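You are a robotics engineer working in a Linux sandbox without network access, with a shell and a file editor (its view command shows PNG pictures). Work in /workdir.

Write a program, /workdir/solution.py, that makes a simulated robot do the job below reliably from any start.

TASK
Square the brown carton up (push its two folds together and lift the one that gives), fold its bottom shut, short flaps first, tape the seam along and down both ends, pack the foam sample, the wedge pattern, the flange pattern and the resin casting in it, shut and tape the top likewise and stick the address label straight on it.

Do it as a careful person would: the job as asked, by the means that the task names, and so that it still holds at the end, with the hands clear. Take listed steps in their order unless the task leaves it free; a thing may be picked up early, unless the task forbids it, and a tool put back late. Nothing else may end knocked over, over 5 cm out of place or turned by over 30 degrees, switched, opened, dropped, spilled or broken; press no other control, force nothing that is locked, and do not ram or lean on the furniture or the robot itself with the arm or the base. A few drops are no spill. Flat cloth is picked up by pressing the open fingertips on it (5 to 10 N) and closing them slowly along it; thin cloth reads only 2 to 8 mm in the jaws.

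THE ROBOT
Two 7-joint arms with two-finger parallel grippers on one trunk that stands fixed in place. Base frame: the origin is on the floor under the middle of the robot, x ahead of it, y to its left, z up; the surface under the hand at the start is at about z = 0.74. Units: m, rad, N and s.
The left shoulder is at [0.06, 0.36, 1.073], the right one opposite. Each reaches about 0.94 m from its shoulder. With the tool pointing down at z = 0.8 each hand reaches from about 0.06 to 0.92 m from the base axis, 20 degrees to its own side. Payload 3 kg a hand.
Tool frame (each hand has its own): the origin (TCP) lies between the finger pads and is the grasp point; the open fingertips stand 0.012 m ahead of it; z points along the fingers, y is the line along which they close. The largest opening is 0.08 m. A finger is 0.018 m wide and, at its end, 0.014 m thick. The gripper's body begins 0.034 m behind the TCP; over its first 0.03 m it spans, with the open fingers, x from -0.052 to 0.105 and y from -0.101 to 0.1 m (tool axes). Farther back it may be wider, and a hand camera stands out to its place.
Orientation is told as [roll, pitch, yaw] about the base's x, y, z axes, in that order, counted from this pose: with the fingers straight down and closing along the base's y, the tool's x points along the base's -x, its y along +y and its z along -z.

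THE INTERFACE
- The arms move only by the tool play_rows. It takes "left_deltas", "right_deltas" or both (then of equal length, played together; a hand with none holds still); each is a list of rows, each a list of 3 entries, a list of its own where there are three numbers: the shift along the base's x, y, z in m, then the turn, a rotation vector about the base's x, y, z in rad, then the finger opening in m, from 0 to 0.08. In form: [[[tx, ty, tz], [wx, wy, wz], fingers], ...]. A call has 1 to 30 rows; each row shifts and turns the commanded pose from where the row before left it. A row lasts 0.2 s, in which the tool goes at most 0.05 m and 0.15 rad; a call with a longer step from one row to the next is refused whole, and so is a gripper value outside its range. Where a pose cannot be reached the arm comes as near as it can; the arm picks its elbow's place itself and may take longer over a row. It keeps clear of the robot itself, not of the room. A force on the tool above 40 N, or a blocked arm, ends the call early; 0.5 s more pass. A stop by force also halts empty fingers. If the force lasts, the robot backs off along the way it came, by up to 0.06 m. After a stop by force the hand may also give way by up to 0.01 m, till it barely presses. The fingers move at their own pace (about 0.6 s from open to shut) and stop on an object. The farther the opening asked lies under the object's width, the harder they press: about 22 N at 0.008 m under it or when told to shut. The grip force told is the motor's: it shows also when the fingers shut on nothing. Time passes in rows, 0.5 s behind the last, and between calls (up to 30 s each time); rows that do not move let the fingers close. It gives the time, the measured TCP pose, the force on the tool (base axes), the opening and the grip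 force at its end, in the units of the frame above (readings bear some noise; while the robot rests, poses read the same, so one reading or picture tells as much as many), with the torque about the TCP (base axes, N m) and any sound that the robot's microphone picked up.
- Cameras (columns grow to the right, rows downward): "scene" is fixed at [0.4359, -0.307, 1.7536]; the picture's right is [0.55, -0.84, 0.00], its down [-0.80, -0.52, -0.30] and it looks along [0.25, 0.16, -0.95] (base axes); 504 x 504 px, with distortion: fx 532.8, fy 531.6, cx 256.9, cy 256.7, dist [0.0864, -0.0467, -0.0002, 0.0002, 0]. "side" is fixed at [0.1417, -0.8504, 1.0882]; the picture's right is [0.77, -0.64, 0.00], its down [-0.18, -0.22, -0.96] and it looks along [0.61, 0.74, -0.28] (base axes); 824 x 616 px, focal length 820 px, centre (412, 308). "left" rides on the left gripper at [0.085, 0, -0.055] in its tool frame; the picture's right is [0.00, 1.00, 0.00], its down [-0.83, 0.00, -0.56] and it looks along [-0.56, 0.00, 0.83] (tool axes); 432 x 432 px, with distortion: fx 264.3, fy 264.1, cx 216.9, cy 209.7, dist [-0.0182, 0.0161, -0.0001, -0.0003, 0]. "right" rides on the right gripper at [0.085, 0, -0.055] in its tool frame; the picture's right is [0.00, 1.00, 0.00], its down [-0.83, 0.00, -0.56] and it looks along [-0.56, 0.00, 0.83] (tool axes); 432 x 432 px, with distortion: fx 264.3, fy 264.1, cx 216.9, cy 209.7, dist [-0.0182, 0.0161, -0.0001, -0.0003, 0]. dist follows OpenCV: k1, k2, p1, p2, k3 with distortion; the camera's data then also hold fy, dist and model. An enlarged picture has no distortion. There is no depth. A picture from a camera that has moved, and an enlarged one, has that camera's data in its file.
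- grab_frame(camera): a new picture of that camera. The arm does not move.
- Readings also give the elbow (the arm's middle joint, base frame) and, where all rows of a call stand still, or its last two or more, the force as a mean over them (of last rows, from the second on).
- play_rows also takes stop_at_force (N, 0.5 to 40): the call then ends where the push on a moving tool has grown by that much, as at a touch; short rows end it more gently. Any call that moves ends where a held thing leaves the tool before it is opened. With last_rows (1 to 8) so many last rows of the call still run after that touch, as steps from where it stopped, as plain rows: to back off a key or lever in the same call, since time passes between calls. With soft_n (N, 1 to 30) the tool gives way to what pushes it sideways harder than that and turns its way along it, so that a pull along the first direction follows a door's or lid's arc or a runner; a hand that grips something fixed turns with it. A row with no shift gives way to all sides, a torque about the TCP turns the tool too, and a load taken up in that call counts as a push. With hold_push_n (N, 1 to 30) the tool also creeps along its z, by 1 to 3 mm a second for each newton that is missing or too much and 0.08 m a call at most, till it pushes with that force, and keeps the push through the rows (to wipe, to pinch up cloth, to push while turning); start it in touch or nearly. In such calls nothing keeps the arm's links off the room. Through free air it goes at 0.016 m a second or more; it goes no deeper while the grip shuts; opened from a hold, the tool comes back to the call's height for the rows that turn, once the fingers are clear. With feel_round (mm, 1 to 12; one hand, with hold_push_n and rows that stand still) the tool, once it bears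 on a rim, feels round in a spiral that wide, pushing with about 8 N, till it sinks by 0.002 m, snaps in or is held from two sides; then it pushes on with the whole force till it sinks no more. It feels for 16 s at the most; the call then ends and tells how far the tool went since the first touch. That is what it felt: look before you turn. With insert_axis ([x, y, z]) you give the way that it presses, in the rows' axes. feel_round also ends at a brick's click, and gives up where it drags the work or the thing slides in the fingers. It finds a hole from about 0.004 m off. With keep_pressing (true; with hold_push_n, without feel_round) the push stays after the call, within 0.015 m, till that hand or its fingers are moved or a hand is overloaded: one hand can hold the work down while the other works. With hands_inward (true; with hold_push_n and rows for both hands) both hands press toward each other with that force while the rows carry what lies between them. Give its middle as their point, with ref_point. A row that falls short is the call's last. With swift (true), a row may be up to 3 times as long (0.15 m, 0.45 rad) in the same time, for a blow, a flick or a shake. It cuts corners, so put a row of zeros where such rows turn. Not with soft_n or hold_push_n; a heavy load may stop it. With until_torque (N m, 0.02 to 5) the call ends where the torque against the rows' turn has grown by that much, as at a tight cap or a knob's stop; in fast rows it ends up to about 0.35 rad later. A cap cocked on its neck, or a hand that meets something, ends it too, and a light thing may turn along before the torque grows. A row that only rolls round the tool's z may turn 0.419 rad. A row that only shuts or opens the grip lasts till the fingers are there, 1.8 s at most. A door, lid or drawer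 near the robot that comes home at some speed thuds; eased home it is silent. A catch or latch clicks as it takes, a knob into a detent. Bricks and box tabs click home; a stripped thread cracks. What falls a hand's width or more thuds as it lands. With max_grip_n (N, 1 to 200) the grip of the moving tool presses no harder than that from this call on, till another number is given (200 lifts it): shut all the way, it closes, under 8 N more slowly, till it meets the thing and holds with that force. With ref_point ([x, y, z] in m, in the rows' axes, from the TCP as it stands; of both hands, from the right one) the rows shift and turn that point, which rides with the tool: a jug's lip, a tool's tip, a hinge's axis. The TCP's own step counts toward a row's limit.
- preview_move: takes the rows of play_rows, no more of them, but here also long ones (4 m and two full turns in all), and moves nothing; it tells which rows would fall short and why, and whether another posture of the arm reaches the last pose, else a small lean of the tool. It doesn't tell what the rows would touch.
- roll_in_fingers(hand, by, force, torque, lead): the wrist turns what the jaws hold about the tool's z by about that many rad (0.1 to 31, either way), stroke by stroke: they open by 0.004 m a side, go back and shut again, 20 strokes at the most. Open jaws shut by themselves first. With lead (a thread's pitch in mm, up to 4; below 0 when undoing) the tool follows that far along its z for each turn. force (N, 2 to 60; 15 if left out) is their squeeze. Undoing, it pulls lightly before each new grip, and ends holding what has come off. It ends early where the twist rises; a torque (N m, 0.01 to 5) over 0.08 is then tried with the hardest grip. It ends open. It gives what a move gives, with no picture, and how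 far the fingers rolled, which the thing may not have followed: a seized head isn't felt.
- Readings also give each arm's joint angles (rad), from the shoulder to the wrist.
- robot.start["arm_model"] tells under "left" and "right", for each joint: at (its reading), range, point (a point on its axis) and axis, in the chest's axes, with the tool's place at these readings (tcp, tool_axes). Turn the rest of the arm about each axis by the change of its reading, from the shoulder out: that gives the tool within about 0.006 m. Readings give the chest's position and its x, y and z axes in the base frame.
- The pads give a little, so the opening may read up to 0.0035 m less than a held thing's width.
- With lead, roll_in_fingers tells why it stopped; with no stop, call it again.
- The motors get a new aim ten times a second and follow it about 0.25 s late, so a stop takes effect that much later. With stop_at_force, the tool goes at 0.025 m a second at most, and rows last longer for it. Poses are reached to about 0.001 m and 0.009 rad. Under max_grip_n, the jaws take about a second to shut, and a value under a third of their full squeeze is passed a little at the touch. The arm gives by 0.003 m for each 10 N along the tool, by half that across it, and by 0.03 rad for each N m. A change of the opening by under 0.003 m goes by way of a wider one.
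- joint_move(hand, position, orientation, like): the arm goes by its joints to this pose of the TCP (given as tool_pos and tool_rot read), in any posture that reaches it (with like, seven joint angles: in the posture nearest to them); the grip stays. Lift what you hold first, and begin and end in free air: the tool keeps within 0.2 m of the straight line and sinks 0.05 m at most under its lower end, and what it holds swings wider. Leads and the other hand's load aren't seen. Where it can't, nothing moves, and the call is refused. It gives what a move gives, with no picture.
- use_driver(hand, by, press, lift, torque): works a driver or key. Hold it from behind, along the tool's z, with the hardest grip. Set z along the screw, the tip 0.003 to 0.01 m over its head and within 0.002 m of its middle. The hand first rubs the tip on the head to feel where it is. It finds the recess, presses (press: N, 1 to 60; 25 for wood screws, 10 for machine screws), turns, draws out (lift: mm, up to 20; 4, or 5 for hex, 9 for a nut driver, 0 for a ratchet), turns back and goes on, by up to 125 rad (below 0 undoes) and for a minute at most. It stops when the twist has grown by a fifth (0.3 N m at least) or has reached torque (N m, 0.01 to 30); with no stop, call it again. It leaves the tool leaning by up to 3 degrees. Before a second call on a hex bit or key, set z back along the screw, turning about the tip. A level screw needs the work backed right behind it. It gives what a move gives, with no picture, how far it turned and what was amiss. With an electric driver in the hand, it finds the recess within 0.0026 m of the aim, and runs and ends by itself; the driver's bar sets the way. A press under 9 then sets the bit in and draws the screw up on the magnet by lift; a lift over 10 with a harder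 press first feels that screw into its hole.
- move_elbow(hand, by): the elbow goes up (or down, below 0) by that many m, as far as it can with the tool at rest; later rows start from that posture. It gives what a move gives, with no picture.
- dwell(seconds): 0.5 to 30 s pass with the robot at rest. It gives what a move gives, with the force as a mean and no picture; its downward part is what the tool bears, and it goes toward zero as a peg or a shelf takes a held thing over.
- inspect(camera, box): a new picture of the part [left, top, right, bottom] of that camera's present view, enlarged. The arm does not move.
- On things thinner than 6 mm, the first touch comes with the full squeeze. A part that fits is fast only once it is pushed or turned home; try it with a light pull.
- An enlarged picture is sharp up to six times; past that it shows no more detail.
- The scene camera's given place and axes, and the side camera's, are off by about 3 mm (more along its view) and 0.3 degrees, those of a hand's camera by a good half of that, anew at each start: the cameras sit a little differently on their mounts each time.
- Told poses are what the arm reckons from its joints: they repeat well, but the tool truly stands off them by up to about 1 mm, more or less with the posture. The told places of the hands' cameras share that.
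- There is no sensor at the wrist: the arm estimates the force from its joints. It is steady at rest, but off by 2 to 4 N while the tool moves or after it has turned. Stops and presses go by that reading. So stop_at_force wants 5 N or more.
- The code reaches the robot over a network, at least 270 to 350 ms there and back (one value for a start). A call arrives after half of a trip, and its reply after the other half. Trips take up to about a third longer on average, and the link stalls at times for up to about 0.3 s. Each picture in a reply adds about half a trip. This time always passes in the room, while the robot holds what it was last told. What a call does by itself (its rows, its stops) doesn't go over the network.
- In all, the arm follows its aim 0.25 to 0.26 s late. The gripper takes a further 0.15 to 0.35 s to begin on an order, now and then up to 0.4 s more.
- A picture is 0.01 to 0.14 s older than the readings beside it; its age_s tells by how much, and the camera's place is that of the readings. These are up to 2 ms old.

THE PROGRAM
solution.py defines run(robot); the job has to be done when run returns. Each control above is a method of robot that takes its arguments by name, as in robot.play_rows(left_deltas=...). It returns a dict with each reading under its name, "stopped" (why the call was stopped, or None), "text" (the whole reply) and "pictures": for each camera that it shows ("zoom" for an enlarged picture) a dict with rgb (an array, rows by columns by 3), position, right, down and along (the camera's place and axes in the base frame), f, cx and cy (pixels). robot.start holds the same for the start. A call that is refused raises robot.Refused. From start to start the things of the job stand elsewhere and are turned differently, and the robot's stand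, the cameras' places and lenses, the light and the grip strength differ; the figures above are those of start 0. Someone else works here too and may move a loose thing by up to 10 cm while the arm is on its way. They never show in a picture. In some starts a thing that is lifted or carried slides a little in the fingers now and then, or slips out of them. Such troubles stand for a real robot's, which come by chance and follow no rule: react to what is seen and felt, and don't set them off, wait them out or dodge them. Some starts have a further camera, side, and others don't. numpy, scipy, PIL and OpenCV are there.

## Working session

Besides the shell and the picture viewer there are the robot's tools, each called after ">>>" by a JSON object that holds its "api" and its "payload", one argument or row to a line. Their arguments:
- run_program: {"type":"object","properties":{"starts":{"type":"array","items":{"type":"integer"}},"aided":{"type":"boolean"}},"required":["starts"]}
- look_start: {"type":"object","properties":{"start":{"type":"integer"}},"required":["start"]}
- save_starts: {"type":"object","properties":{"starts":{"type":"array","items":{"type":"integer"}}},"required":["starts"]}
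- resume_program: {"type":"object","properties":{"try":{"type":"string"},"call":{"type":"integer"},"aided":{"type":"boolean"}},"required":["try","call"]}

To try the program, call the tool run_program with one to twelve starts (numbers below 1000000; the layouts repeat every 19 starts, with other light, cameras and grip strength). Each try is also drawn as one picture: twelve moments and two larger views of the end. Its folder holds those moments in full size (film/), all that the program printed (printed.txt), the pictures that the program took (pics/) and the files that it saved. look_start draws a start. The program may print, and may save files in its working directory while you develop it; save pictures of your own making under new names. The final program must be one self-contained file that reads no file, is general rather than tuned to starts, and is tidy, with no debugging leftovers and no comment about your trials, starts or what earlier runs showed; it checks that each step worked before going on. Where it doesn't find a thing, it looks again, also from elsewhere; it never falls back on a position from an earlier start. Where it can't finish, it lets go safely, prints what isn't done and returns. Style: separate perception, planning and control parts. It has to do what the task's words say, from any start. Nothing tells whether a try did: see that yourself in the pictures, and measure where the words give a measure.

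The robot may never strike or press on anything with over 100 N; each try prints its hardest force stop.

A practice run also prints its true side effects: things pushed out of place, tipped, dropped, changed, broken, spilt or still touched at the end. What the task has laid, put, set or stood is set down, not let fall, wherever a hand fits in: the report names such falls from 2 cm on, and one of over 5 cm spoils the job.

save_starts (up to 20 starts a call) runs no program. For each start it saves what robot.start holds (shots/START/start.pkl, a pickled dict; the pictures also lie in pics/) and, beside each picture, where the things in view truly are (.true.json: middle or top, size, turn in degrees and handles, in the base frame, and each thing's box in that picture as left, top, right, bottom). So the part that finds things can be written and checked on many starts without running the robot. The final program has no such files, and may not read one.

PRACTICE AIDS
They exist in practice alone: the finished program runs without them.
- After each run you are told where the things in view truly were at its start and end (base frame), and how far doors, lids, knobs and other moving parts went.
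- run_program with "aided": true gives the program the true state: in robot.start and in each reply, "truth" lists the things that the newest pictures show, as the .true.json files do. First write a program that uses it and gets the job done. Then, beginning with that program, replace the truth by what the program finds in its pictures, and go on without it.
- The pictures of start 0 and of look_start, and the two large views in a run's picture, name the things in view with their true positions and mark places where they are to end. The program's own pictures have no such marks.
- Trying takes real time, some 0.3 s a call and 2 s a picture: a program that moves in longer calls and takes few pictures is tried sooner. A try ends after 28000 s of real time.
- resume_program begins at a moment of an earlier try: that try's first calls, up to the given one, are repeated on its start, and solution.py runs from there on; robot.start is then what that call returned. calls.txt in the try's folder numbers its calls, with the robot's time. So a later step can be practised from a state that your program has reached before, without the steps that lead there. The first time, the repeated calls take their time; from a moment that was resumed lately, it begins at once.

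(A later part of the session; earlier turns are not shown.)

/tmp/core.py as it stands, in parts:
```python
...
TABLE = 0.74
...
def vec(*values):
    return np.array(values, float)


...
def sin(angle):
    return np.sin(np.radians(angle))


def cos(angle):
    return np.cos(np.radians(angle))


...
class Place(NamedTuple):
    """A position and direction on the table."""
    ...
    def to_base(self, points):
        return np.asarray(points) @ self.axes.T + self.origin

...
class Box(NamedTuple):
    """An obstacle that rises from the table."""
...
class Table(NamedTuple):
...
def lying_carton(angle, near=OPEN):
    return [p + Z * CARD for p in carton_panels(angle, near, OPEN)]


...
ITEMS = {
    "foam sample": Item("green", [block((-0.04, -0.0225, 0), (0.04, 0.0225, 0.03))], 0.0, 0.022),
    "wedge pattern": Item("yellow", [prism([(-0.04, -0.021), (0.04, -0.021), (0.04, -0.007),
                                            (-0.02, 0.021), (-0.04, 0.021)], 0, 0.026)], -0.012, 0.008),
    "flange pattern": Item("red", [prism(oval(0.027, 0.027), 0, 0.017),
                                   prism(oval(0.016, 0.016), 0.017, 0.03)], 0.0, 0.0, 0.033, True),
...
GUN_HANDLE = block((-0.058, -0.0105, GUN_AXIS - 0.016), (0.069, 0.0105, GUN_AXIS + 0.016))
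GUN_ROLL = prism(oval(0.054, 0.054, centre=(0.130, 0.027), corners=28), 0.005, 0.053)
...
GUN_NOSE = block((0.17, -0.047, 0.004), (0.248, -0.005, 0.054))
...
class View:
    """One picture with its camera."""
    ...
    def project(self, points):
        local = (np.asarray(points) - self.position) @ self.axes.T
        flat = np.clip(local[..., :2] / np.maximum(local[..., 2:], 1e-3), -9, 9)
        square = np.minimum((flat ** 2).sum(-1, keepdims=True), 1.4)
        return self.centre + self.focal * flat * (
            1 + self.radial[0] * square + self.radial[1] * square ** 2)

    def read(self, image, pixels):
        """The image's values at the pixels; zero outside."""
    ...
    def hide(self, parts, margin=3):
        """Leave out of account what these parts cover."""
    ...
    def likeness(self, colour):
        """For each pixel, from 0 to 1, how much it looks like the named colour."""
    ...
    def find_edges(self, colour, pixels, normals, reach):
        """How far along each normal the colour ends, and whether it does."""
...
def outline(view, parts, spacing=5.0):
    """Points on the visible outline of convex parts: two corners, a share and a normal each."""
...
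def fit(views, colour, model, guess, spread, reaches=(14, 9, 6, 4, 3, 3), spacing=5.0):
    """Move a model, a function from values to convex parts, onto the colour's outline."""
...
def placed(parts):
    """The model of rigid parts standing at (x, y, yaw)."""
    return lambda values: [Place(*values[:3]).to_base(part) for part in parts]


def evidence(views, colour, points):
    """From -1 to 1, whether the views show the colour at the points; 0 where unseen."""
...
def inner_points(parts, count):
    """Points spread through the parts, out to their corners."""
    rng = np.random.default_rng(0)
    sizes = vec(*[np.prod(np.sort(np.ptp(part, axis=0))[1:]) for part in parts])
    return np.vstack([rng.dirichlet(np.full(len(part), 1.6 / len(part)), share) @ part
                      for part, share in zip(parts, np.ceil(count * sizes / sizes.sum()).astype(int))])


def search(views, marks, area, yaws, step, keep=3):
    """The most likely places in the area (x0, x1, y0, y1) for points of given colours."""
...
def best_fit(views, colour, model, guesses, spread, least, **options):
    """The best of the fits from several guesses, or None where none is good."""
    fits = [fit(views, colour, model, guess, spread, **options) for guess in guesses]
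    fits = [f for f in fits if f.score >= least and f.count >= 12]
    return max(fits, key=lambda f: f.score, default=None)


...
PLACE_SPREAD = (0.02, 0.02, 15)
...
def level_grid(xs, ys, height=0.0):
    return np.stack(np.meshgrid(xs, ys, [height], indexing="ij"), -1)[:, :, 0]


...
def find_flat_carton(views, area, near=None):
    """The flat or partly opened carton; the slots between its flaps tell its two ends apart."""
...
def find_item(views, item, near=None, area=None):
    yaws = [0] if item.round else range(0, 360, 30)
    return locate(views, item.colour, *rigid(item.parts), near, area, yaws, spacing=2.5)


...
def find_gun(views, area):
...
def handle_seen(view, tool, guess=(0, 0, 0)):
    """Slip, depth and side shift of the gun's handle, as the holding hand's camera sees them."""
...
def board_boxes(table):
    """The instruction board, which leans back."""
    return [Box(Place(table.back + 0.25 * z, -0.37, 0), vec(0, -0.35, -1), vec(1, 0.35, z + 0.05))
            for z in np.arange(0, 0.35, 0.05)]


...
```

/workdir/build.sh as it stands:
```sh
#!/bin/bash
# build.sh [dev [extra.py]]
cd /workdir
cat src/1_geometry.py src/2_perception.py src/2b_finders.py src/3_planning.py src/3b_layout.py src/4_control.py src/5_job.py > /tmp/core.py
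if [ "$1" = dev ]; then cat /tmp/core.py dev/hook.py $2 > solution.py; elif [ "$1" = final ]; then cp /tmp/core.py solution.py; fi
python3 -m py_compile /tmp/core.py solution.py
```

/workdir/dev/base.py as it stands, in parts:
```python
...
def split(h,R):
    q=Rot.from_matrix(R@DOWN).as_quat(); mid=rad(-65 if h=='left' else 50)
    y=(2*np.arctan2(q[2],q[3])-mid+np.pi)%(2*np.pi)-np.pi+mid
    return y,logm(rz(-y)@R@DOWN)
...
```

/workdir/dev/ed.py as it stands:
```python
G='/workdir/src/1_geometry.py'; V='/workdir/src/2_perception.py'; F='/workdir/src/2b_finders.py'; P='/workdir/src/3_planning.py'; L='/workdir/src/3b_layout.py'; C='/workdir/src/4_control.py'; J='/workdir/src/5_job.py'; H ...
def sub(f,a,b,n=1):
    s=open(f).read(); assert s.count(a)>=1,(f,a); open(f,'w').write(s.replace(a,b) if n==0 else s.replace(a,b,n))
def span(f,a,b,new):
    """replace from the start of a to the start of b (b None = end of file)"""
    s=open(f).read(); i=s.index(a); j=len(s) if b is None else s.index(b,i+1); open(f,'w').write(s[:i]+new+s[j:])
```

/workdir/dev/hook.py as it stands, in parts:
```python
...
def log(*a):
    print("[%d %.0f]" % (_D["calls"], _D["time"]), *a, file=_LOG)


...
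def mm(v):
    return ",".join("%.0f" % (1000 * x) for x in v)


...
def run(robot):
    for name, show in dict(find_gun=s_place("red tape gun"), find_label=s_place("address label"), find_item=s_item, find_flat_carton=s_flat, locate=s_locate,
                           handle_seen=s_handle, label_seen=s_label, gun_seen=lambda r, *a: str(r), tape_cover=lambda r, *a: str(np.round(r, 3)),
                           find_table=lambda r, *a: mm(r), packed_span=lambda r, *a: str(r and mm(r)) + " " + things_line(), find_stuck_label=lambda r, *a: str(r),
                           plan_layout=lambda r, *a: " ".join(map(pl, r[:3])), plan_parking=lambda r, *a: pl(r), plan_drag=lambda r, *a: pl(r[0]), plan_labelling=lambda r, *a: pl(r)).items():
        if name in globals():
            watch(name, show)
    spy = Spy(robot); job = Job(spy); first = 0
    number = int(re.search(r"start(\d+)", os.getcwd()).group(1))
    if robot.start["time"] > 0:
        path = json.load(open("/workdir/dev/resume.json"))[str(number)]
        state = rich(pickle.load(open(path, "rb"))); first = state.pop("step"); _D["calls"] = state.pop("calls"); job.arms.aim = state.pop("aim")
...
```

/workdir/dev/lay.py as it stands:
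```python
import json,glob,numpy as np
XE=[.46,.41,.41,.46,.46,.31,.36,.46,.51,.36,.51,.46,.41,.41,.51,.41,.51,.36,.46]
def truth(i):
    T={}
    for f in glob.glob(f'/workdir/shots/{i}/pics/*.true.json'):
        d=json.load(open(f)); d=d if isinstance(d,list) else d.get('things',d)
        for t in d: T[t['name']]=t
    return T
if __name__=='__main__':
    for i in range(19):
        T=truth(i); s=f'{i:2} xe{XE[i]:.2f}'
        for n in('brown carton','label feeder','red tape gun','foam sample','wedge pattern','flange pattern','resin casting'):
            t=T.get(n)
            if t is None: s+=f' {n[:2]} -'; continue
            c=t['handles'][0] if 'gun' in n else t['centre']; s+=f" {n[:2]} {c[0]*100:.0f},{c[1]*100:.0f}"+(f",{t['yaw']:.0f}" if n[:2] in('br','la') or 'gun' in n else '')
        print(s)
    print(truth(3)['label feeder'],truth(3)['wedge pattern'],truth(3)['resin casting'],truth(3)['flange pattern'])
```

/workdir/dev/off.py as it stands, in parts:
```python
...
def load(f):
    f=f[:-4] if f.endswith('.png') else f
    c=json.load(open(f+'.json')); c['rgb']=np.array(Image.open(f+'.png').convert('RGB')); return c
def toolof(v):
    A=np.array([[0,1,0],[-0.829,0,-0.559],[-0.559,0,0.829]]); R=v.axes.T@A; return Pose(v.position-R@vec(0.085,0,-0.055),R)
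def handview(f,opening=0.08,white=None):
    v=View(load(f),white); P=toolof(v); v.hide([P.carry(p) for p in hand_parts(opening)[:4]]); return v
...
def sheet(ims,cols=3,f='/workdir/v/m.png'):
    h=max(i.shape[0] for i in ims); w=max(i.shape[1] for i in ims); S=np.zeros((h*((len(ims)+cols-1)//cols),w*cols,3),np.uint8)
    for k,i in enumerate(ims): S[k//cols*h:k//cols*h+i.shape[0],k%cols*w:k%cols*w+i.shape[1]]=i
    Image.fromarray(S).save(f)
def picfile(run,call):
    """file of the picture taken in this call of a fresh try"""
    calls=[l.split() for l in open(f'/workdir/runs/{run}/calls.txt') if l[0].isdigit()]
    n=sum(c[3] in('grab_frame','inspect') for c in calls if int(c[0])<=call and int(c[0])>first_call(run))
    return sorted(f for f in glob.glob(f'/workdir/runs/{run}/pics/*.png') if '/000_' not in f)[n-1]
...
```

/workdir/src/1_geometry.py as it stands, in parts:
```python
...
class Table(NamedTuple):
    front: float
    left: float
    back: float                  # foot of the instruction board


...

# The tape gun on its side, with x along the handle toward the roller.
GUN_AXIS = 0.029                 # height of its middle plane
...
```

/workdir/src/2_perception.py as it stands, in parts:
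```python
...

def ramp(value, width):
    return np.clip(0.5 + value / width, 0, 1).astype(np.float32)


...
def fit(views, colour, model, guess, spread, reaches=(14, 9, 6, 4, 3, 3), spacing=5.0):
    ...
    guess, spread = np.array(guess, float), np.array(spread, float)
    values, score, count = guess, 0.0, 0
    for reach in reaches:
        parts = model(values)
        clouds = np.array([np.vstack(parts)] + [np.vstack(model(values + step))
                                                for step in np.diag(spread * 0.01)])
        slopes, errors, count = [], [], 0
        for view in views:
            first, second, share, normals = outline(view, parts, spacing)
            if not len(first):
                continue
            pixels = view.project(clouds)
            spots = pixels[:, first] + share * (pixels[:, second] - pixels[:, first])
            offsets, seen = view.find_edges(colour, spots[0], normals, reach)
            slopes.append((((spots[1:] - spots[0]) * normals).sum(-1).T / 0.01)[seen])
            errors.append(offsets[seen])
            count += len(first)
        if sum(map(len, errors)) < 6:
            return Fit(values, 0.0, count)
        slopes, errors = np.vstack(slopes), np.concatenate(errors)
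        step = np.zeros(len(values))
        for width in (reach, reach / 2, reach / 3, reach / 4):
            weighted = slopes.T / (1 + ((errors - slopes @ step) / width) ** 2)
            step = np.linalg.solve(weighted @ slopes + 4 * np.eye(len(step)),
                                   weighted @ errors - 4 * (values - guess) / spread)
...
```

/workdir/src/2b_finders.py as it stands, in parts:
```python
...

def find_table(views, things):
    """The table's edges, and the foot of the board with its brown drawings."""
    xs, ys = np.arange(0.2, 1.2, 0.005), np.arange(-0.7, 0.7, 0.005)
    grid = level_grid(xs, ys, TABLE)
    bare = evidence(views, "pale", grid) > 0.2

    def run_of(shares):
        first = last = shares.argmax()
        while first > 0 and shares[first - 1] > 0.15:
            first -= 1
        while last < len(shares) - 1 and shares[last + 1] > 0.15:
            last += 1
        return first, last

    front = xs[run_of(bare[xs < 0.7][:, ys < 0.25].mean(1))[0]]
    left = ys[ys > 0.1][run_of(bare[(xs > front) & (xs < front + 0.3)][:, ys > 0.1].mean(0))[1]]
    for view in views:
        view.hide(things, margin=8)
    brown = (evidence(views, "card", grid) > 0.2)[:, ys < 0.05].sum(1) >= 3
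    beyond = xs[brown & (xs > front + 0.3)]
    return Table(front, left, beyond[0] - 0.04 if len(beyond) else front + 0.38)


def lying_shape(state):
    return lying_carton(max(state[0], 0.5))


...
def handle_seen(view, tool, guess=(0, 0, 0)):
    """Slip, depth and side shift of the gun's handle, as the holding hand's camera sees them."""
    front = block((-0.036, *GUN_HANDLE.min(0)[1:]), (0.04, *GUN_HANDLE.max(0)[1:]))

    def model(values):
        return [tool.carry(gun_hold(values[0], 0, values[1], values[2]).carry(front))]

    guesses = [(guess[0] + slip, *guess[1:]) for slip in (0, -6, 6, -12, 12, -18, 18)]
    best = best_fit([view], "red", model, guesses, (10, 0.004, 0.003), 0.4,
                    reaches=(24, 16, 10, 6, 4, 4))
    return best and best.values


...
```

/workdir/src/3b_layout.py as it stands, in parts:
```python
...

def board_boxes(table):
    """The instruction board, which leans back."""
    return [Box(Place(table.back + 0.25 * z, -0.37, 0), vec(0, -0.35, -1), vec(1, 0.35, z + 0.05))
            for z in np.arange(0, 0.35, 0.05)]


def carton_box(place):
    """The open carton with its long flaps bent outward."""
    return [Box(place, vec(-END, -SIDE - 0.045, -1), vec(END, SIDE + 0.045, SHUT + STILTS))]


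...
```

View /workdir/v/m.png

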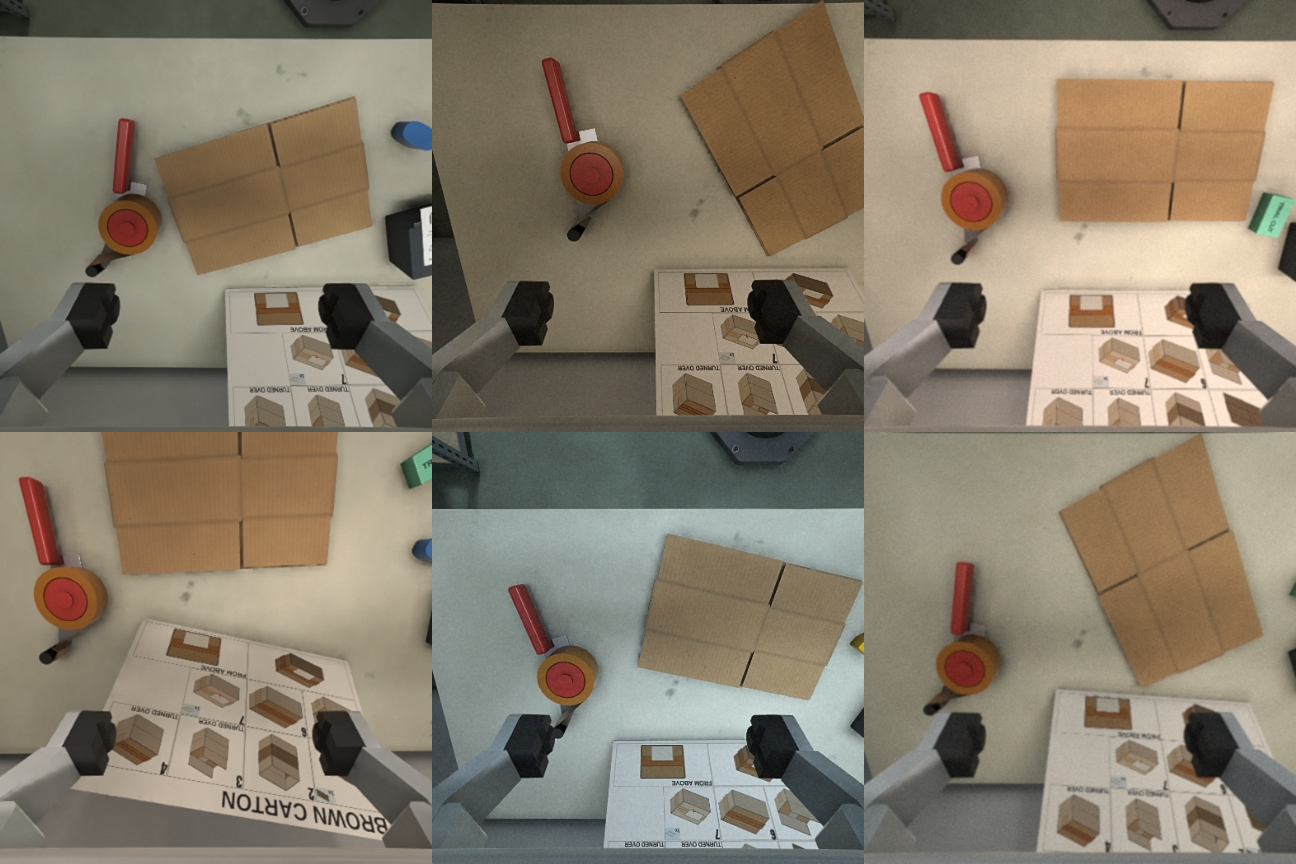

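```bash
cd /workdir && cat > /tmp/b.py <<'E'
exec(open('dev/off.py').read())
from scipy.optimize import minimize
def survey(r):
    fs=sorted(f for f in glob.glob(f'runs/{r}/pics/*.png') if '/000_' not in f)[:4]
    return [handview(f) for f in fs]
def pts(v,U,H):
    pl=Place(v[0],v[1],v[2]); return pl.to_base(np.stack([H*sin(v[3]),-U,H*cos(v[3])],-1))
# photo-consistency for the lean, using scene and side too
for r in ('044_start5','044_start3','043_start0','044_start1'):
    V=survey(r); 
    for c in('scene','side'):
        fs=glob.glob(f'runs/{r}/pics/000_{c}.png') or glob.glob(f'shots/{r.split("start")[1]}/pics/000_{c}.png')
        if fs: V.append(View(load(fs[0])))
    D=[(-0.105,0.048),(0.099,0.044),(-0.157,0.13),(-0.055,0.13),(0.048,0.13),(-0.15,0.21),(-0.045,0.21),(0.058,0.21),(0.165,0.21)]
    U=np.array([u+du for u,h in D for du in(-.02,0,.02) for dh in(-.012,0,.012)]);H=np.array([h+dh for u,h in D for du in(-.02,0,.02) for dh in(-.012,0,.012)])
    PU=np.array([u for u in(-.19,-.03,0,.03,.19) for h in(.02,.05)]+[.15,.17,.15,.17]);PH=np.array([h for u in range(5) for h in(.02,.05)]+[.12,.12,.14,.14])
    marks=lambda lean:[('card',np.stack([H*sin(lean),-U,H*cos(lean)],-1)),('pale',np.stack([PH*sin(lean),-PU,PH*cos(lean)],-1))]
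    p=search(V[:4],marks(33),(0.6,1.05,-0.6,0),range(-24,25,4),0.008,keep=2); print(r,p)
    U2,H2=np.meshgrid(np.arange(-.2,.2,.003),np.arange(0.0,.26,.003))
    def cost(x):
        P=pts([x[0],p[0].y,x[1],x[2]],U2,H2); L=[];C=[]
        for v in V:
            px=v.project(P); L.append(v.read(cv2.GaussianBlur(v.likeness('card'),(0,0),1.5),px)); C.append(v.read(v.clear,px)>.99)
        s=0;n=0
        for i in range(len(V)):
            for j in range(i):
                m=C[i]&C[j]; s+=((L[i]-L[j])**2)[m].sum(); n+=m.sum()
        return s/n
    o=minimize(cost,[p[0].x,p[0].yaw,33],method='Nelder-Mead',options=dict(initial_simplex=np.array([p[0].x,p[0].yaw,33])+np.vstack([np.zeros(3),np.diag([.02,4,6])]),xatol=.05,fatol=1e-5)); print(o.x,o.fun,cost([p[0].x,p[0].yaw,33]))
    if r=='044_start5':
        U3,H3=np.meshgrid(np.arange(-.25,.25,.001),np.arange(.37,-0.03,-.001)); P=pts([o.x[0],p[0].y,o.x[1],o.x[2]],U3,H3)
        sheet([v.read(v.rgb,v.project(P)).astype(np.uint8) for v in (V[3],V[-1])],2)
E
python3 /tmp/b.py
```

```text
044_start5 []Traceback (most recent call last):
  File "/tmp/b.py", line 29, in <module>
    o=minimize(cost,[p[0].x,p[0].yaw,33],method='Nelder-Mead',options=dict(initial_simplex=np.array([p[0].x,p[0].yaw,33])+np.vstack([np.zeros(3),np.diag([.02,4,6])]),xatol=.05,fatol=1e-5)); print(o.x,o.fun,cost([p[0].x,p[0].yaw,33]))
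                     ~^^^
IndexError: list index out of range
```

View /workdir/v/m.png

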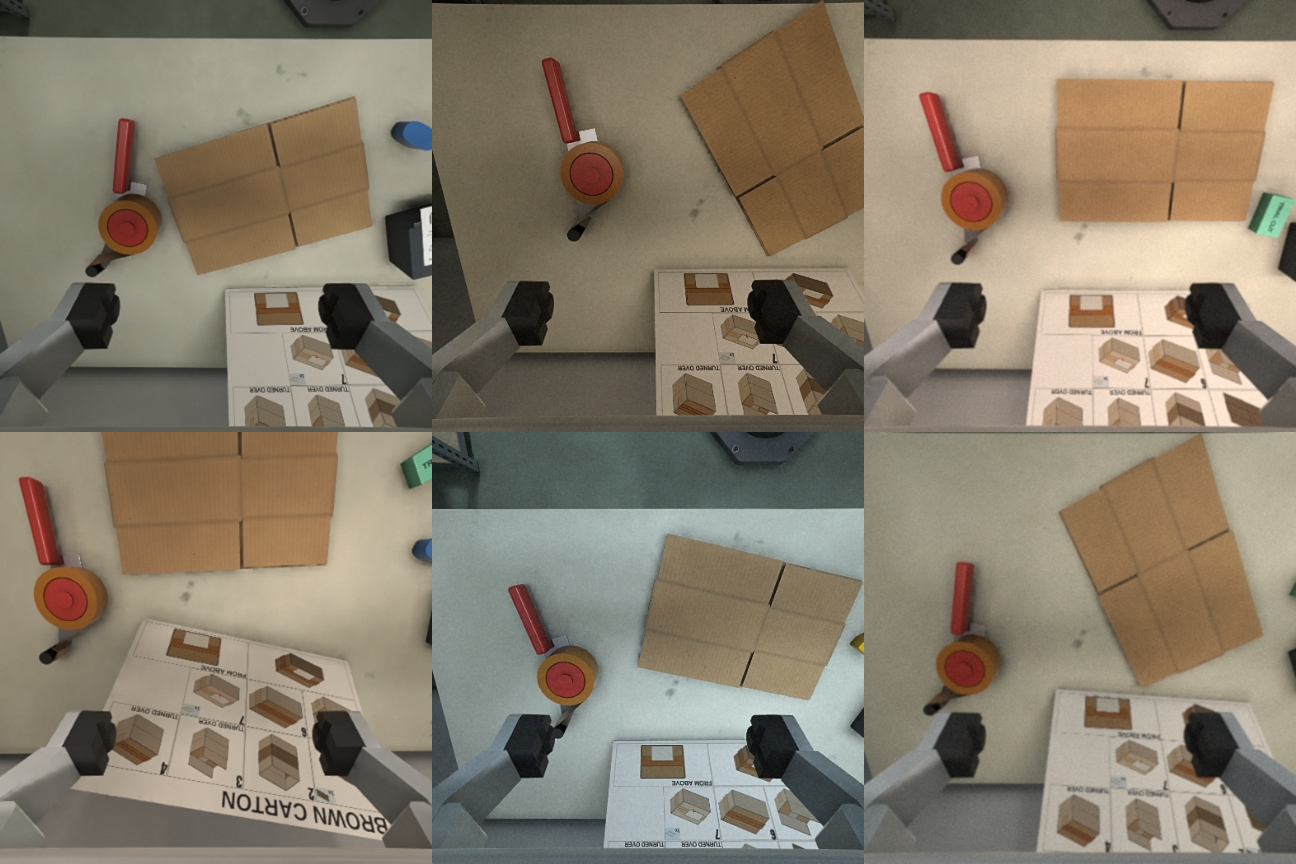

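```bash
cd /workdir && sed -i 's/^    D=\[(-0.105,0.048),(0.099,0.044),.*/    D=[(-0.105,0.048),(0.099,0.044)]/; s/(0.6,1.05,-0.6,0),range/(0.68,1.05,-0.6,0),range/' /tmp/b.py && python3 /tmp/b.py
```

```text
044_start5 [Place(x=np.float64(0.752), y=np.float64(-0.39199999999999996), yaw=-4), Place(x=np.float64(0.7120000000000001), y=np.float64(-0.6), yaw=-16)]
[  0.752 -12.511  30.072] 0.022483997912189024 0.06004102437900557
044_start3 [Place(x=np.float64(0.68), y=np.float64(-0.52), yaw=-8), Place(x=np.float64(0.9600000000000001), y=np.float64(-0.33599999999999997), yaw=8)]
[  0.695 -12.457  36.704] 0.1398437024362773 0.155014983825782
043_start0 [Place(x=np.float64(0.9520000000000001), y=np.float64(-0.23199999999999998), yaw=8), Place(x=np.float64(0.9600000000000001), y=np.float64(-0.19199999999999995), yaw=4)]
[ 0.936  1.54  30.163] 0.012653110621806449 0.07267877932662631
044_start1 [Place(x=np.float64(0.904), y=np.float64(-0.22399999999999998), yaw=8), Place(x=np.float64(0.68), y=np.float64(-0.13599999999999995), yaw=0)]
[ 0.887  0.274 30.419] 0.0196659211739184 0.08784783095629407
```

View /workdir/v/m.png

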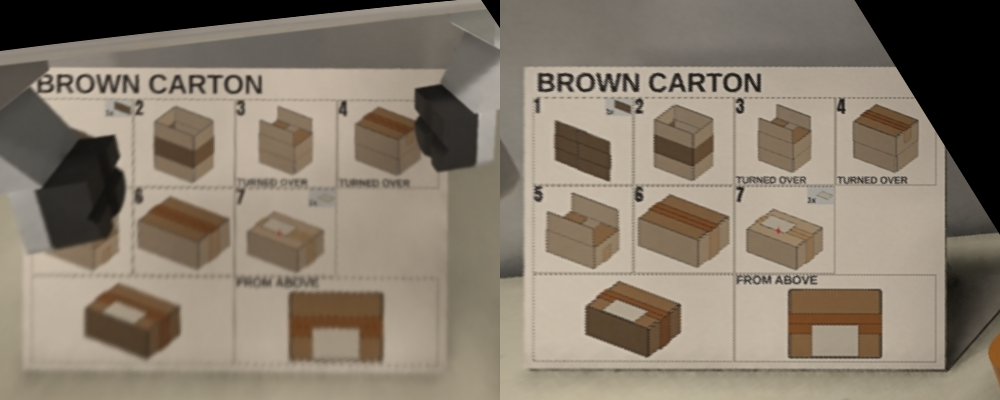

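```bash
cd /workdir && cat > /tmp/e.py <<'E'
exec(open('dev/ed.py').read())
# board
sub(G,'''    back: float                  # foot of the instruction board
''','''    board: Place                 # the foot of the instruction board, facing away from the robot
''')
sub(G,'''# The tape gun on its side''','''def on_board(*points):
    """Points on the instruction board, given to the right of its middle and up from its foot."""
    return np.array([(up * sin(30), -right, up * cos(30)) for right, up in points])


BOARD_HALF_WIDTH, BOARD_HEIGHT = 0.21, 0.3
DRAWINGS = [on_board((0.054, 0.01), (0.147, 0.01), (0.147, 0.08), (0.054, 0.08)),
            on_board((-0.12, 0.088), (-0.055, 0.062), (-0.055, 0.035), (-0.085, 0.011), (-0.149, 0.039), (-0.149, 0.065)),
            on_board((-0.098, 0.155), (-0.067, 0.175), (-0.005, 0.148), (-0.007, 0.122), (-0.035, 0.1), (-0.097, 0.13)),
            on_board((0.117, 0.252), (0.15, 0.266), (0.184, 0.25), (0.183, 0.215), (0.153, 0.197), (0.118, 0.217))]

# The tape gun on its side''')
span(F,'def find_table','def lying_shape','''def find_board(views):
    """The instruction board, known by its brown drawings."""
    margins = on_board(*itertools.product((-0.185, -0.025, 0.025, 0.18), (0.02, 0.04, 0.06)),
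                       *itertools.product((0.13, 0.17), (0.11, 0.14, 0.17)))
    marks = [("card", inner_points(DRAWINGS[:2], 40)), ("pale", margins)]
    guesses = search(views, marks, (0.6, 1.1, -0.7, 0.2), range(-32, 33, 8), 0.008, keep=4)
    best = best_fit(views, "card", placed(DRAWINGS), guesses, PLACE_SPREAD, 0.3, spacing=3.0)
    return best and Place(*best.values)


def find_table(views, things):
    """The table's edges and the board on it; the things are left out of account."""
    xs, ys = np.arange(0.2, 0.9, 0.005), np.arange(-0.7, 0.7, 0.005)
    bare = evidence(views, "pale", level_grid(xs, ys, TABLE)) > 0.2

    def run_of(shares):
        first = last = shares.argmax()
        while first > 0 and shares[first - 1] > 0.15:
            first -= 1
        while last < len(shares) - 1 and shares[last + 1] > 0.15:
            last += 1
        return first, last

    front = xs[run_of(bare[xs < 0.7][:, ys < 0.25].mean(1))[0]]
    left = ys[ys > 0.1][run_of(bare[(xs > front) & (xs < front + 0.3)][:, ys > 0.1].mean(0))[1]]
    for view in views:
        view.hide(things, margin=5)
    return Table(front, left, find_board(views))


''')
span(L,'def board_boxes','def carton_box','''def board_boxes(table):
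    """The instruction board, which leans back, as a flight of steps."""
    if table.board is None:
        return []
    steps = on_board(*[(0, up) for up in np.arange(0, BOARD_HEIGHT + 0.01, 0.03)])
    return [Box(table.board, vec(low[0], -BOARD_HALF_WIDTH, -1), vec(steps[-1, 0] + 0.02, BOARD_HALF_WIDTH, high[2]))
            for low, high in zip(steps, steps[1:])]


''')
# fit scaled with nearness
sub(V,'''            first, second, share, normals = outline(view, parts, spacing)
''','''            zoom = np.clip(NEAR / np.linalg.norm(clouds[0].mean(0) - view.position), 1, 2.5)
            first, second, share, normals = outline(view, parts, spacing * zoom)
''')
sub(V,'''            offsets, seen = view.find_edges(colour, spots[0], normals, reach)
            slopes.append((((spots[1:] - spots[0]) * normals).sum(-1).T / 0.01)[seen])
            errors.append(offsets[seen])
''','''            offsets, seen = view.find_edges(colour, spots[0], normals, round(reach * zoom))
            slopes.append((((spots[1:] - spots[0]) * normals).sum(-1).T / 0.01)[seen] / zoom)
            errors.append(offsets[seen] / zoom)
''')
sub(V,'''

def ramp(''','''NEAR = 0.3                       # in pictures from nearer than this, more pixels of error are allowed


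def ramp(''')
sub(F,'''(10, 0.004, 0.003), 0.4,
                    reaches=(24, 16, 10, 6, 4, 4))''','''(10, 0.004, 0.003), 0.45,
                    reaches=(10, 7, 4, 3, 2, 2), spacing=2.5)''')
sub(H,'find_table=lambda r, *a: mm(r)','find_table=lambda r, *a: mm(r[:2]) + " " + pl(r[2])')
E
python3 /tmp/e.py && ./build.sh && cat > /tmp/b.py <<'E'
exec(open('dev/off.py').read())
ims=[]
for r in ('044_start5','044_start3','043_start0','044_start1','043_start8','044_start12','044_start15'):
    fs=sorted(f for f in glob.glob(f'runs/{r}/pics/*.png') if '/000_' not in f)[:4]
    V=[handview(f) for f in fs]
    c=find_flat_carton(V,(0.3,1,-0.62,0.1)); g=find_gun(V,(0.3,1,-0.9,0))
    t0=time.time(); t=find_table(V,placed(lying_carton(2))(c.place)+placed([GUN_HANDLE,GUN_ROLL,GUN_NOSE])(g)); print(r,np.round(t[:2],3),t.board and np.round(t.board,3),t.board and fit(V,'card',placed(DRAWINGS),t.board,PLACE_SPREAD,spacing=3.)[1:],round(time.time()-t0,1))
for r in ('044_start15','044_start3','044_start1'):
  for l in open(f'runs/{r}/log.txt'):
    w=l.split()
    if 'HANDLE_SEEN' in l and int(w[0][1:])<120:
        v=handview(picfile(r,int(w[0][1:])),0.021); print(l.strip()[:110],'->',handle_seen(v,toolof(v)))
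    if 'FIND_ITEM' in l and int(w[0][1:])>8 and r=='044_start15' and int(w[0][1:])<30:
        v=handview(picfile(r,int(w[0][1:])),0.06); n=[n for n in ITEMS if n.startswith(w[3])][0]; t=truth(15)[n]
        print(l.strip()[:80],'->',find_item([v],ITEMS[n],Place(*t['centre'][:2],t['yaw'])),t['centre'][:2],t['yaw'])
E
python3 /tmp/b.py 2>&1 | sed 's/np.float64//g' | cut -c1-260 | head -40
```

```text
044_start5 [0.31  0.295] [  0.755  -0.377 -12.437] ((0.5255474452554745), 411) 0.3
044_start3 [0.465 0.35 ] [ 0.951 -0.317 -0.043] ((0.6553030303030303), 264) 0.3
043_start0 [0.465 0.345] [ 0.94  -0.213  2.786] ((0.6078431372549019), 255) 0.3
044_start1 [0.41 0.45] [ 0.895 -0.22   0.824] ((0.4928571428571429), 280) 0.3
043_start8 [0.515 0.395] [ 0.992 -0.314  0.216] ((0.7208333333333333), 240) 0.3
044_start12 [0.41 0.35] [ 0.886 -0.282 -4.709] ((0.5131086142322098), 267) 0.3
044_start15 [0.41  0.345] [ 0.845 -0.43   9.238] ((0.5868945868945868), 351) 0.3
[11 21] FIND_ITEM foam 633,77,153.7 d0.1,-2.6,0.7 1.0 cpu0.2 -> Found(place=Place(x=(0.6331031049426634), y=(0.07743818934275824), yaw=(-26.284077040520316)), state=array([], dtype=float64), score=(1.0)) [0.633, 0.08] -27.0
[11 21] FIND_ITEM foam 633,77,-26.3 d0.1,-2.6,0.7 1.0 cpu0.2 -> Found(place=Place(x=(0.6331031049426634), y=(0.07743818934275824), yaw=(-26.284077040520316)), state=array([], dtype=float64), score=(1.0)) [0.633, 0.08] -27.0
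[11 21] FIND_ITEM foam None - None cpu0.2 -> Found(place=Place(x=(0.6331031049426634), y=(0.07743818934275824), yaw=(-26.284077040520316)), state=array([], dtype=float64), score=(1.0)) [0.633, 0.08] -27.0
[11 21] FIND_ITEM foam None - None cpu0.2 -> Found(place=Place(x=(0.6331031049426634), y=(0.07743818934275824), yaw=(-26.284077040520316)), state=array([], dtype=float64), score=(1.0)) [0.633, 0.08] -27.0
[13 25] FIND_ITEM foam None - None cpu0.0 -> Found(place=Place(x=(0.634184379377859), y=(0.07713385819815968), yaw=(-26.659079900278783)), state=array([], dtype=float64), score=(0.8260869565217391)) [0.633, 0.08] -27.0
[16 29] FIND_ITEM foam 633,77,-26.4 d-0.1,-2.7,0.6 1.0 cpu0.2 -> Found(place=Place(x=(0.632876617160565), y=(0.07733806746210421), yaw=(-26.31484493587402)), state=array([], dtype=float64), score=(1.0)) [0.633, 0.08] -27.0
[16 29] FIND_ITEM foam 633,77,-26.4 d-0.1,-2.7,0.6 1.0 cpu0.2 -> Found(place=Place(x=(0.632876617160565), y=(0.07733806746210421), yaw=(-26.31484493587402)), state=array([], dtype=float64), score=(1.0)) [0.633, 0.08] -27.0
[16 29] FIND_ITEM foam None - None cpu0.2 -> Found(place=Place(x=(0.632876617160565), y=(0.07733806746210421), yaw=(-26.31484493587402)), state=array([], dtype=float64), score=(1.0)) [0.633, 0.08] -27.0
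[16 29] FIND_ITEM foam None - None cpu0.2 -> Found(place=Place(x=(0.632876617160565), y=(0.07733806746210421), yaw=(-26.31484493587402)), state=array([], dtype=float64), score=(1.0)) [0.633, 0.08] -27.0
[18 34] FIND_ITEM foam None - None cpu0.0 -> Found(place=Place(x=(0.6341292462547065), y=(0.07682248598212285), yaw=(-26.684716285891454)), state=array([], dtype=float64), score=(0.7934782608695652)) [0.633, 0.08] -27.0
[21 38] FIND_ITEM foam 633,78,-26.2 d-0.2,-2.4,0.8 0.99 cpu0.2 -> Found(place=Place(x=(0.6328123362004008), y=(0.07758768735370304), yaw=(-26.131028411282955)), state=array([], dtype=float64), score=(0.9852941176470589)) [0.633, 0.08] -27.0
[21 38] FIND_ITEM foam 633,78,-26.2 d-0.2,-2.4,0.8 0.99 cpu0.2 -> Found(place=Place(x=(0.6328123362004008), y=(0.07758768735370304), yaw=(-26.131028411282955)), state=array([], dtype=float64), score=(0.9852941176470589)) [0.633, 0.08] -27.0
[21 38] FIND_ITEM foam None - None cpu0.2 -> Found(place=Place(x=(0.6328123362004008), y=(0.07758768735370304), yaw=(-26.131028411282955)), state=array([], dtype=float64), score=(0.9852941176470589)) [0.633, 0.08] -27.0
[21 38] FIND_ITEM foam None - None cpu0.2 -> Found(place=Place(x=(0.6328123362004008), y=(0.07758768735370304), yaw=(-26.131028411282955)), state=array([], dtype=float64), score=(0.9852941176470589)) [0.633, 0.08] -27.0
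[29 55] FIND_ITEM foam None - None cpu0.0 -> Found(place=Place(x=(0.6341298471768264), y=(0.07680146736673245), yaw=(-26.802340417883613)), state=array([], dtype=float64), score=(0.7934782608695652)) [0.633, 0.08] -27.0
[96 260] HANDLE_SEEN 1.4 1,2 true slip -0.2 handle at 60,-0,-0 cpu0.0 -> [1.819 0.001 0.002]
[100 272] HANDLE_SEEN 0.1 2,2 true slip 0.5 handle at 59,0,-1 cpu0.0 -> [0.276 0.002 0.002]
[112 330] HANDLE_SEEN -1.3 4,2 true slip 0.9 handle at 60,1,-1 cpu0.0 -> [-1.095  0.003  0.002]
[74 184] HANDLE_SEEN 0.8 5,2 true slip -0.1 handle at 59,0,0 cpu0.0 -> [1.542 0.004 0.001]
[78 196] HANDLE_SEEN 0.4 5,0 true slip 0.1 handle at 59,-0,-0 cpu0.1 -> [1.102 0.004 0.001]
```

```bash
cd /workdir && grep -H -E "left the tool|slid in|not in the hand" runs/04[34]*/log.txt | grep -v TROUBLE | cut -c6-250; grep -H TROUBLE runs/04[34]*/log.txt | grep -E "slid|in the hand" | cut -c6-150; grep -n -E "take_gun|lay_tape|return_gun|HANDLE|GUN_SEEN|FIND_GUN" runs/044_start3/log.txt | cut -c1-150 | head -24
```

```text
043_start0/log.txt:[24 66]   make_room/park/pick 8  l613,-90,922 F-1,1,1 w0 q0.4,0.7,0.3,1.5,-0.3,1.0,-1.2 STOP stopped in row 8 (left hand): the held thing left the tool; the commanded pose is now the measured one
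043_start3/log.txt:[113 287]   tape/lay_tape 30  r663,-677,869 F-3,-1,-2 w0 q-0.3,0.7,-0.2,1.7,0.2,0.8,-0.8 STOP stopped in row 1 (right hand): the held thing left the tool; the commanded pose is now the measured one
043_start5/log.txt:[17 47]   make_room/park/pick 8  l446,-86,979 F-1,1,1 w0 q0.3,0.3,0.6,2.0,-0.2,0.9,-3.2 STOP stopped in row 8 (left hand): the held thing left the tool; the commanded pose is now the measured one
043_start5/log.txt:[28 72]   make_room/park/put_down 30  l414,22,989 F0,-1,1 w0 q0.3,-0.1,0.5,2.4,0.0,0.8,-1.4  thud STOP stopped in row 16 (left hand): the held thing left the tool; the commanded pose is now the measured one
044_start12/log.txt:[116 290]   let_go/return_gun/feel 1  r723,-665,798 F-2,0,4 w0 q-0.5,0.9,0.1,1.5,-0.1,0.7,-0.2 STOP stopped in row 1 (right hand): the held thing left the tool; the commanded pose is now the measured one
044_start5/log.txt:[115 296]   tape/lay_tape 30  r541,-473,1046 F-3,0,3 w0 q-0.6,-0.2,0.4,2.4,-0.4,0.8,-1.4 STOP stopped in row 21 (right hand): the held thing left the tool; the commanded pose is now the measured one
5:[6 6] FIND_GUN 607,-686,9.5 - cpu1.5
98:[91 252]   tape/take_gun/travel 15  r635,-682,970 F-1,-2,-1 w80 q-0.4,0.4,-0.2,1.7,0.1,1.0,-0.7
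99:[92 252] FIND_GUN 607,-687,10.1 d2.1,1.9,0.1 cpu0.1
100:[93 255]   tape/take_gun 4  r644,-680,849 F-1,-2,-1 w80 q-0.4,0.6,-0.1,1.7,0.1,0.8,-0.8
101:[95 260]   tape/take_gun 12  r664,-677,769 F-2,-3,2 w22 q-0.4,0.8,-0.1,1.6,0.1,0.7,-0.7
102:[96 260] HANDLE_SEEN 1.4 1,2 true slip -0.2 handle at 60,-0,-0 cpu0.0
103:[97 263]   tape/take_gun 7  r663,-677,869 F-0,-2,-5 w22 q-0.4,0.6,-0.1,1.7,0.1,0.8,-0.7
104:[98 270]   tape/lay_tape 30  r498,-382,1078 F4,-1,-8 w22 q-0.3,-0.5,0.5,2.8,-1.9,0.8,-0.4
105:[99 272]   tape/lay_tape 4  r488,-367,1084 F3,-0,-9 w22 q-0.3,-0.6,0.4,2.9,-2.6,0.8,0.1
106:[100 272] HANDLE_SEEN 0.1 2,2 true slip 0.5 handle at 59,0,-1 cpu0.0
107:[101 272] GUN_SEEN [-0.897 -0.003  0.002 -0.001] cpu0.0
108:[102 279]   tape/lay_tape 24  l588,-31,933 F-1,-1,10 w60 q0.6,0.5,-0.2,1.9,1.2,1.0,-2.2
109:[103 283]   tape/lay_tape 18  r492,-352,1045 F3,-2,-10 w22 q-0.2,-0.5,0.4,2.9,-2.6,0.9,0.4  rip, rip
110:[104 290]   tape/lay_tape 30  l668,164,1126 F-1,-1,2 w0 q0.4,0.5,-0.3,1.2,0.4,1.8,-2.5 r552,-149,1108 F3,-1,3 w22 q-0.3,-0.3,0.9,2.5,-2.0,1.0,-0.9
111:[105 292]   tape/lay_tape 6  l708,233,1171 F-1,-2,1 w0 q0.5,0.3,-0.3,1.4,0.1,1.4,-3.3 r552,-149,1108 F2,0,3 w22 q-0.3,-0.3,0.9,2.5,-2.0,1.0,-0.9
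112:[106 299]   tape/lay_tape 29  r645,158,988 F1,1,-5 w22 q0.5,1.0,0.7,1.5,-2.2,1.6,-2.3  rip, rip
113:[107 306]   tape/lay_tape 20  l616,-115,931 F-0,1,14 w0 q0.0,1.1,1.1,1.3,-1.0,1.3,-2.3
114:[108 313]   tape/lay_tape 30  l708,234,1171 F-2,-2,1 w0 q-0.7,0.8,1.4,1.3,-0.7,1.6,-2.9 r644,157,953 F1,-1,-7 w22 q0.5,1.0,0.6,1.5,-2.2,1.6,-2.2  
115:[109 320]   tape/lay_tape 28  r505,-313,1158 F3,-2,-6 w22 q-0.2,-0.7,0.4,2.8,-2.4,0.6,-0.3  snap
116:[110 326]   tape/return_gun 22  r581,-500,1028 F1,0,-5 w22 q-0.3,0.0,-0.0,2.2,0.0,1.0,-1.8
117:[111 330]   tape/return_gun 14  r665,-676,867 F-1,-1,-4 w22 q-0.3,0.7,-0.2,1.7,0.2,0.8,-0.7
118:[112 330] HANDLE_SEEN -1.3 4,2 true slip 0.9 handle at 60,1,-1 cpu0.0
119:[113 333]   tape/return_gun 6  r664,-677,786 F-0,-1,-5 w22 q-0.4,0.8,-0.1,1.7,0.2,0.6,-0.8
120:[114 334]   tape/return_gun/feel 1  r664,-677,771 F-2,0,-2 w22 q-0.4,0.8,-0.1,1.7,0.2,0.6,-0.8
```

```bash
cd /workdir && grep -E "lay_tape|PLAN_LAYOUT" runs/044_start1/log.txt | cut -c1-260 | head -16; grep -E "label|LABEL|STEP 1[45]|SEE" runs/044_start3/log.txt | tail -22 | cut -c1-220
```

```text
[6 6] PLAN_LAYOUT 510,-210,-99.0 560,-195,-97.0 550,-170,-109.8 cpu1.1
[76 195]   tape/lay_tape 30  r464,-424,1078 F-5,4,-8 w22 q-1.0,-1.0,1.0,2.8,-1.9,0.2,-0.2
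[77 196]   tape/lay_tape 4  r449,-415,1084 F-3,5,-6 w22 q-0.6,-0.9,0.7,3.0,-2.7,0.6,0.4
[80 203]   tape/lay_tape 24  l579,-91,934 F2,-1,12 w60 q0.7,0.6,-0.2,1.7,1.2,1.1,-2.1
[81 208]   tape/lay_tape 18  r454,-403,1045 F-5,0,-8 w22 q-0.8,-1.0,1.2,3.0,-2.7,0.6,1.1  rip
[82 215]   tape/lay_tape 30  l675,97,1126 F-0,-0,-1 w0 q0.5,0.7,-0.3,0.9,0.4,1.9,-2.5 r532,-206,1108 F-6,3,4 w22 q-1.0,-1.5,1.3,2.4,-2.3,-0.1,0.2  rip, rip
[83 217]   tape/lay_tape 6  l722,161,1171 F-1,0,-0 w0 q0.6,0.5,-0.4,1.2,0.2,1.5,-3.3 r532,-206,1108 F-5,2,5 w22 q-1.0,-1.5,1.3,2.4,-2.3,-0.1,0.2
[84 226]   tape/lay_tape 29  r650,94,988 F-4,2,-6 w22 q0.5,0.8,0.5,1.6,-2.0,1.6,-2.2  rip, rip, rip
[85 231]   tape/lay_tape 20  l602,-168,1056 F-1,1,1 w0 q0.3,1.0,1.1,0.9,-0.9,1.6,-2.4 SHORT left row 11: the arm would meet the other arm; short by 0.012 m and 0.0 rad)
[86 232]   tape/lay_tape 9  l602,-167,1056 F-0,1,1 w0 q0.3,1.0,1.1,0.9,-0.9,1.6,-2.4 SHORT left row 1: the arm would meet the other arm; short by 0.038 m and 0.0 rad)
[253 709]   stick_label/see_shut_carton/see_carton/travel 10  l485,20,1101 F0,-0,-4 w80 q-0.2,-0.1,0.8,2.1,0.1,1.0,-0.5 r430,-279,1101 F-0,0,-2 w80 q-0.4,-0.7,0.5,2.6,0.4,1.1,-0.9
[255 709] SEE stick_label/see_shut_carton 575,-149,-100.1 stage 0 [] score 0.89 d1.8,-0.4,0.9 h50 a89 [90. 90. 90. 90.] cpu0.1
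[256 713]   stick_label/take_label/travel 9  l698,41,980 F1,0,-2 w30 q0.1,0.5,0.5,1.9,-1.9,0.5,0.5
[257 717] JM stick_label/take_label/travel/reposture left 698,41,980 [ 1.4  0.8 -1.   2.   0.5 -0.2 -1.2] None
[258 717] FIND_LABEL 804,39,-0.1 d-1.5,-0.8,-0.1 cpu0.1
[259 723]   stick_label/take_label 18  l751,39,824 F0,3,7 w4 q1.2,1.2,-0.8,1.7,0.5,-0.3,-1.0
[260 726]   stick_label/take_label 12  l650,39,978 F0,0,-2 w0 q1.6,0.8,-1.0,2.2,0.5,-0.2,-1.1
[261 728]   stick_label 13  l627,11,979 F-1,2,-1 w0 q1.2,0.5,-0.7,2.3,0.0,-0.6,-1.2 r450,-260,1101 F-1,-0,-1 w80 q-0.4,-0.6,0.5,2.5,0.4,1.1,-0.9 SHORT left row 4: joint 6 at its end (1 is at the shoulder); short by 0.012
[268 744]   stick_label 10  l546,-81,978 F-1,1,-2 w0 q-0.7,1.5,1.4,2.1,-0.6,0.4,-2.7 r490,-222,1099 F1,1,0 w80 q-0.4,-0.4,0.6,2.4,0.3,1.1,-1.1
[269 746]   stick_label 4  l545,-83,932 F-0,1,-2 w0 q-0.7,1.5,1.3,2.1,-0.5,0.4,-2.8
[270 746] LABEL_SEEN middle 534,-134,904 yaw -101.3 true 536,-134,901 259.0 cpu0.0
[271 748]   stick_label 4  l548,-73,919 F-1,1,-1 w0 q-0.7,1.6,1.3,2.1,-0.5,0.3,-2.8
[272 748] LABEL_SEEN middle 538,-125,891 yaw -100.2 true 540,-125,887 260.0 cpu0.0
[273 756]   stick_label 30  l550,-61,865 F-0,1,-2 w12 q-0.7,1.6,1.2,2.1,-0.4,0.3,-3.0 r536,-138,854 F-0,2,11 w30 q-0.2,0.3,0.6,2.4,-0.1,0.4,-0.9
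[274 764]   stick_label 30  l567,36,987 F-1,0,-1 w12 q-0.9,1.0,1.4,2.2,-0.4,0.6,-2.7 r543,-94,864 F3,-1,0 w0 q-0.1,0.4,0.6,2.3,-0.2,0.5,-0.8
[275 771]   stick_label 30  l567,37,987 F-2,-0,-1 w12 q-0.9,1.0,1.4,2.2,-0.4,0.6,-2.7 r540,-118,854 F-3,-0,13 w43 q-0.1,0.4,0.6,2.3,-0.2,0.4,-0.9
[276 776]   stick_label 17  l568,36,987 F-1,-0,-2 w12 q-0.9,1.0,1.4,2.2,-0.4,0.6,-2.7 r532,-164,963 F0,2,-2 w43 q-0.4,0.0,0.7,2.4,0.2,0.7,-1.2
[276 776] STEP 15 press the label down and check it
[277 780]   check_label/see_shut_carton/see_carton/travel 17  l486,19,1102 F1,1,-4 w80 q-1.5,0.1,2.2,2.1,-0.1,1.0,-0.4 r433,-277,1100 F1,1,-1 w80 q-0.4,-0.7,0.6,2.6,0.5,1.2,-0.9
[278 784] JM check_label/see_shut_carton/see_carton/travel/reposture left 485,21,1101 [ 0.5 -0.1  0.1  2.1  0.1  1.  -0.5] None
[280 784] SEE check_label/see_shut_carton 590,-156,-107.2 stage 0 [] score 0.88 d1.9,-0.1,0.8 h50 a89 [90. 90. 90. 90.] cpu0.1
[280 784] FIND_STUCK_LABEL [-0.022 -0.055  7.056] cpu0.1
```

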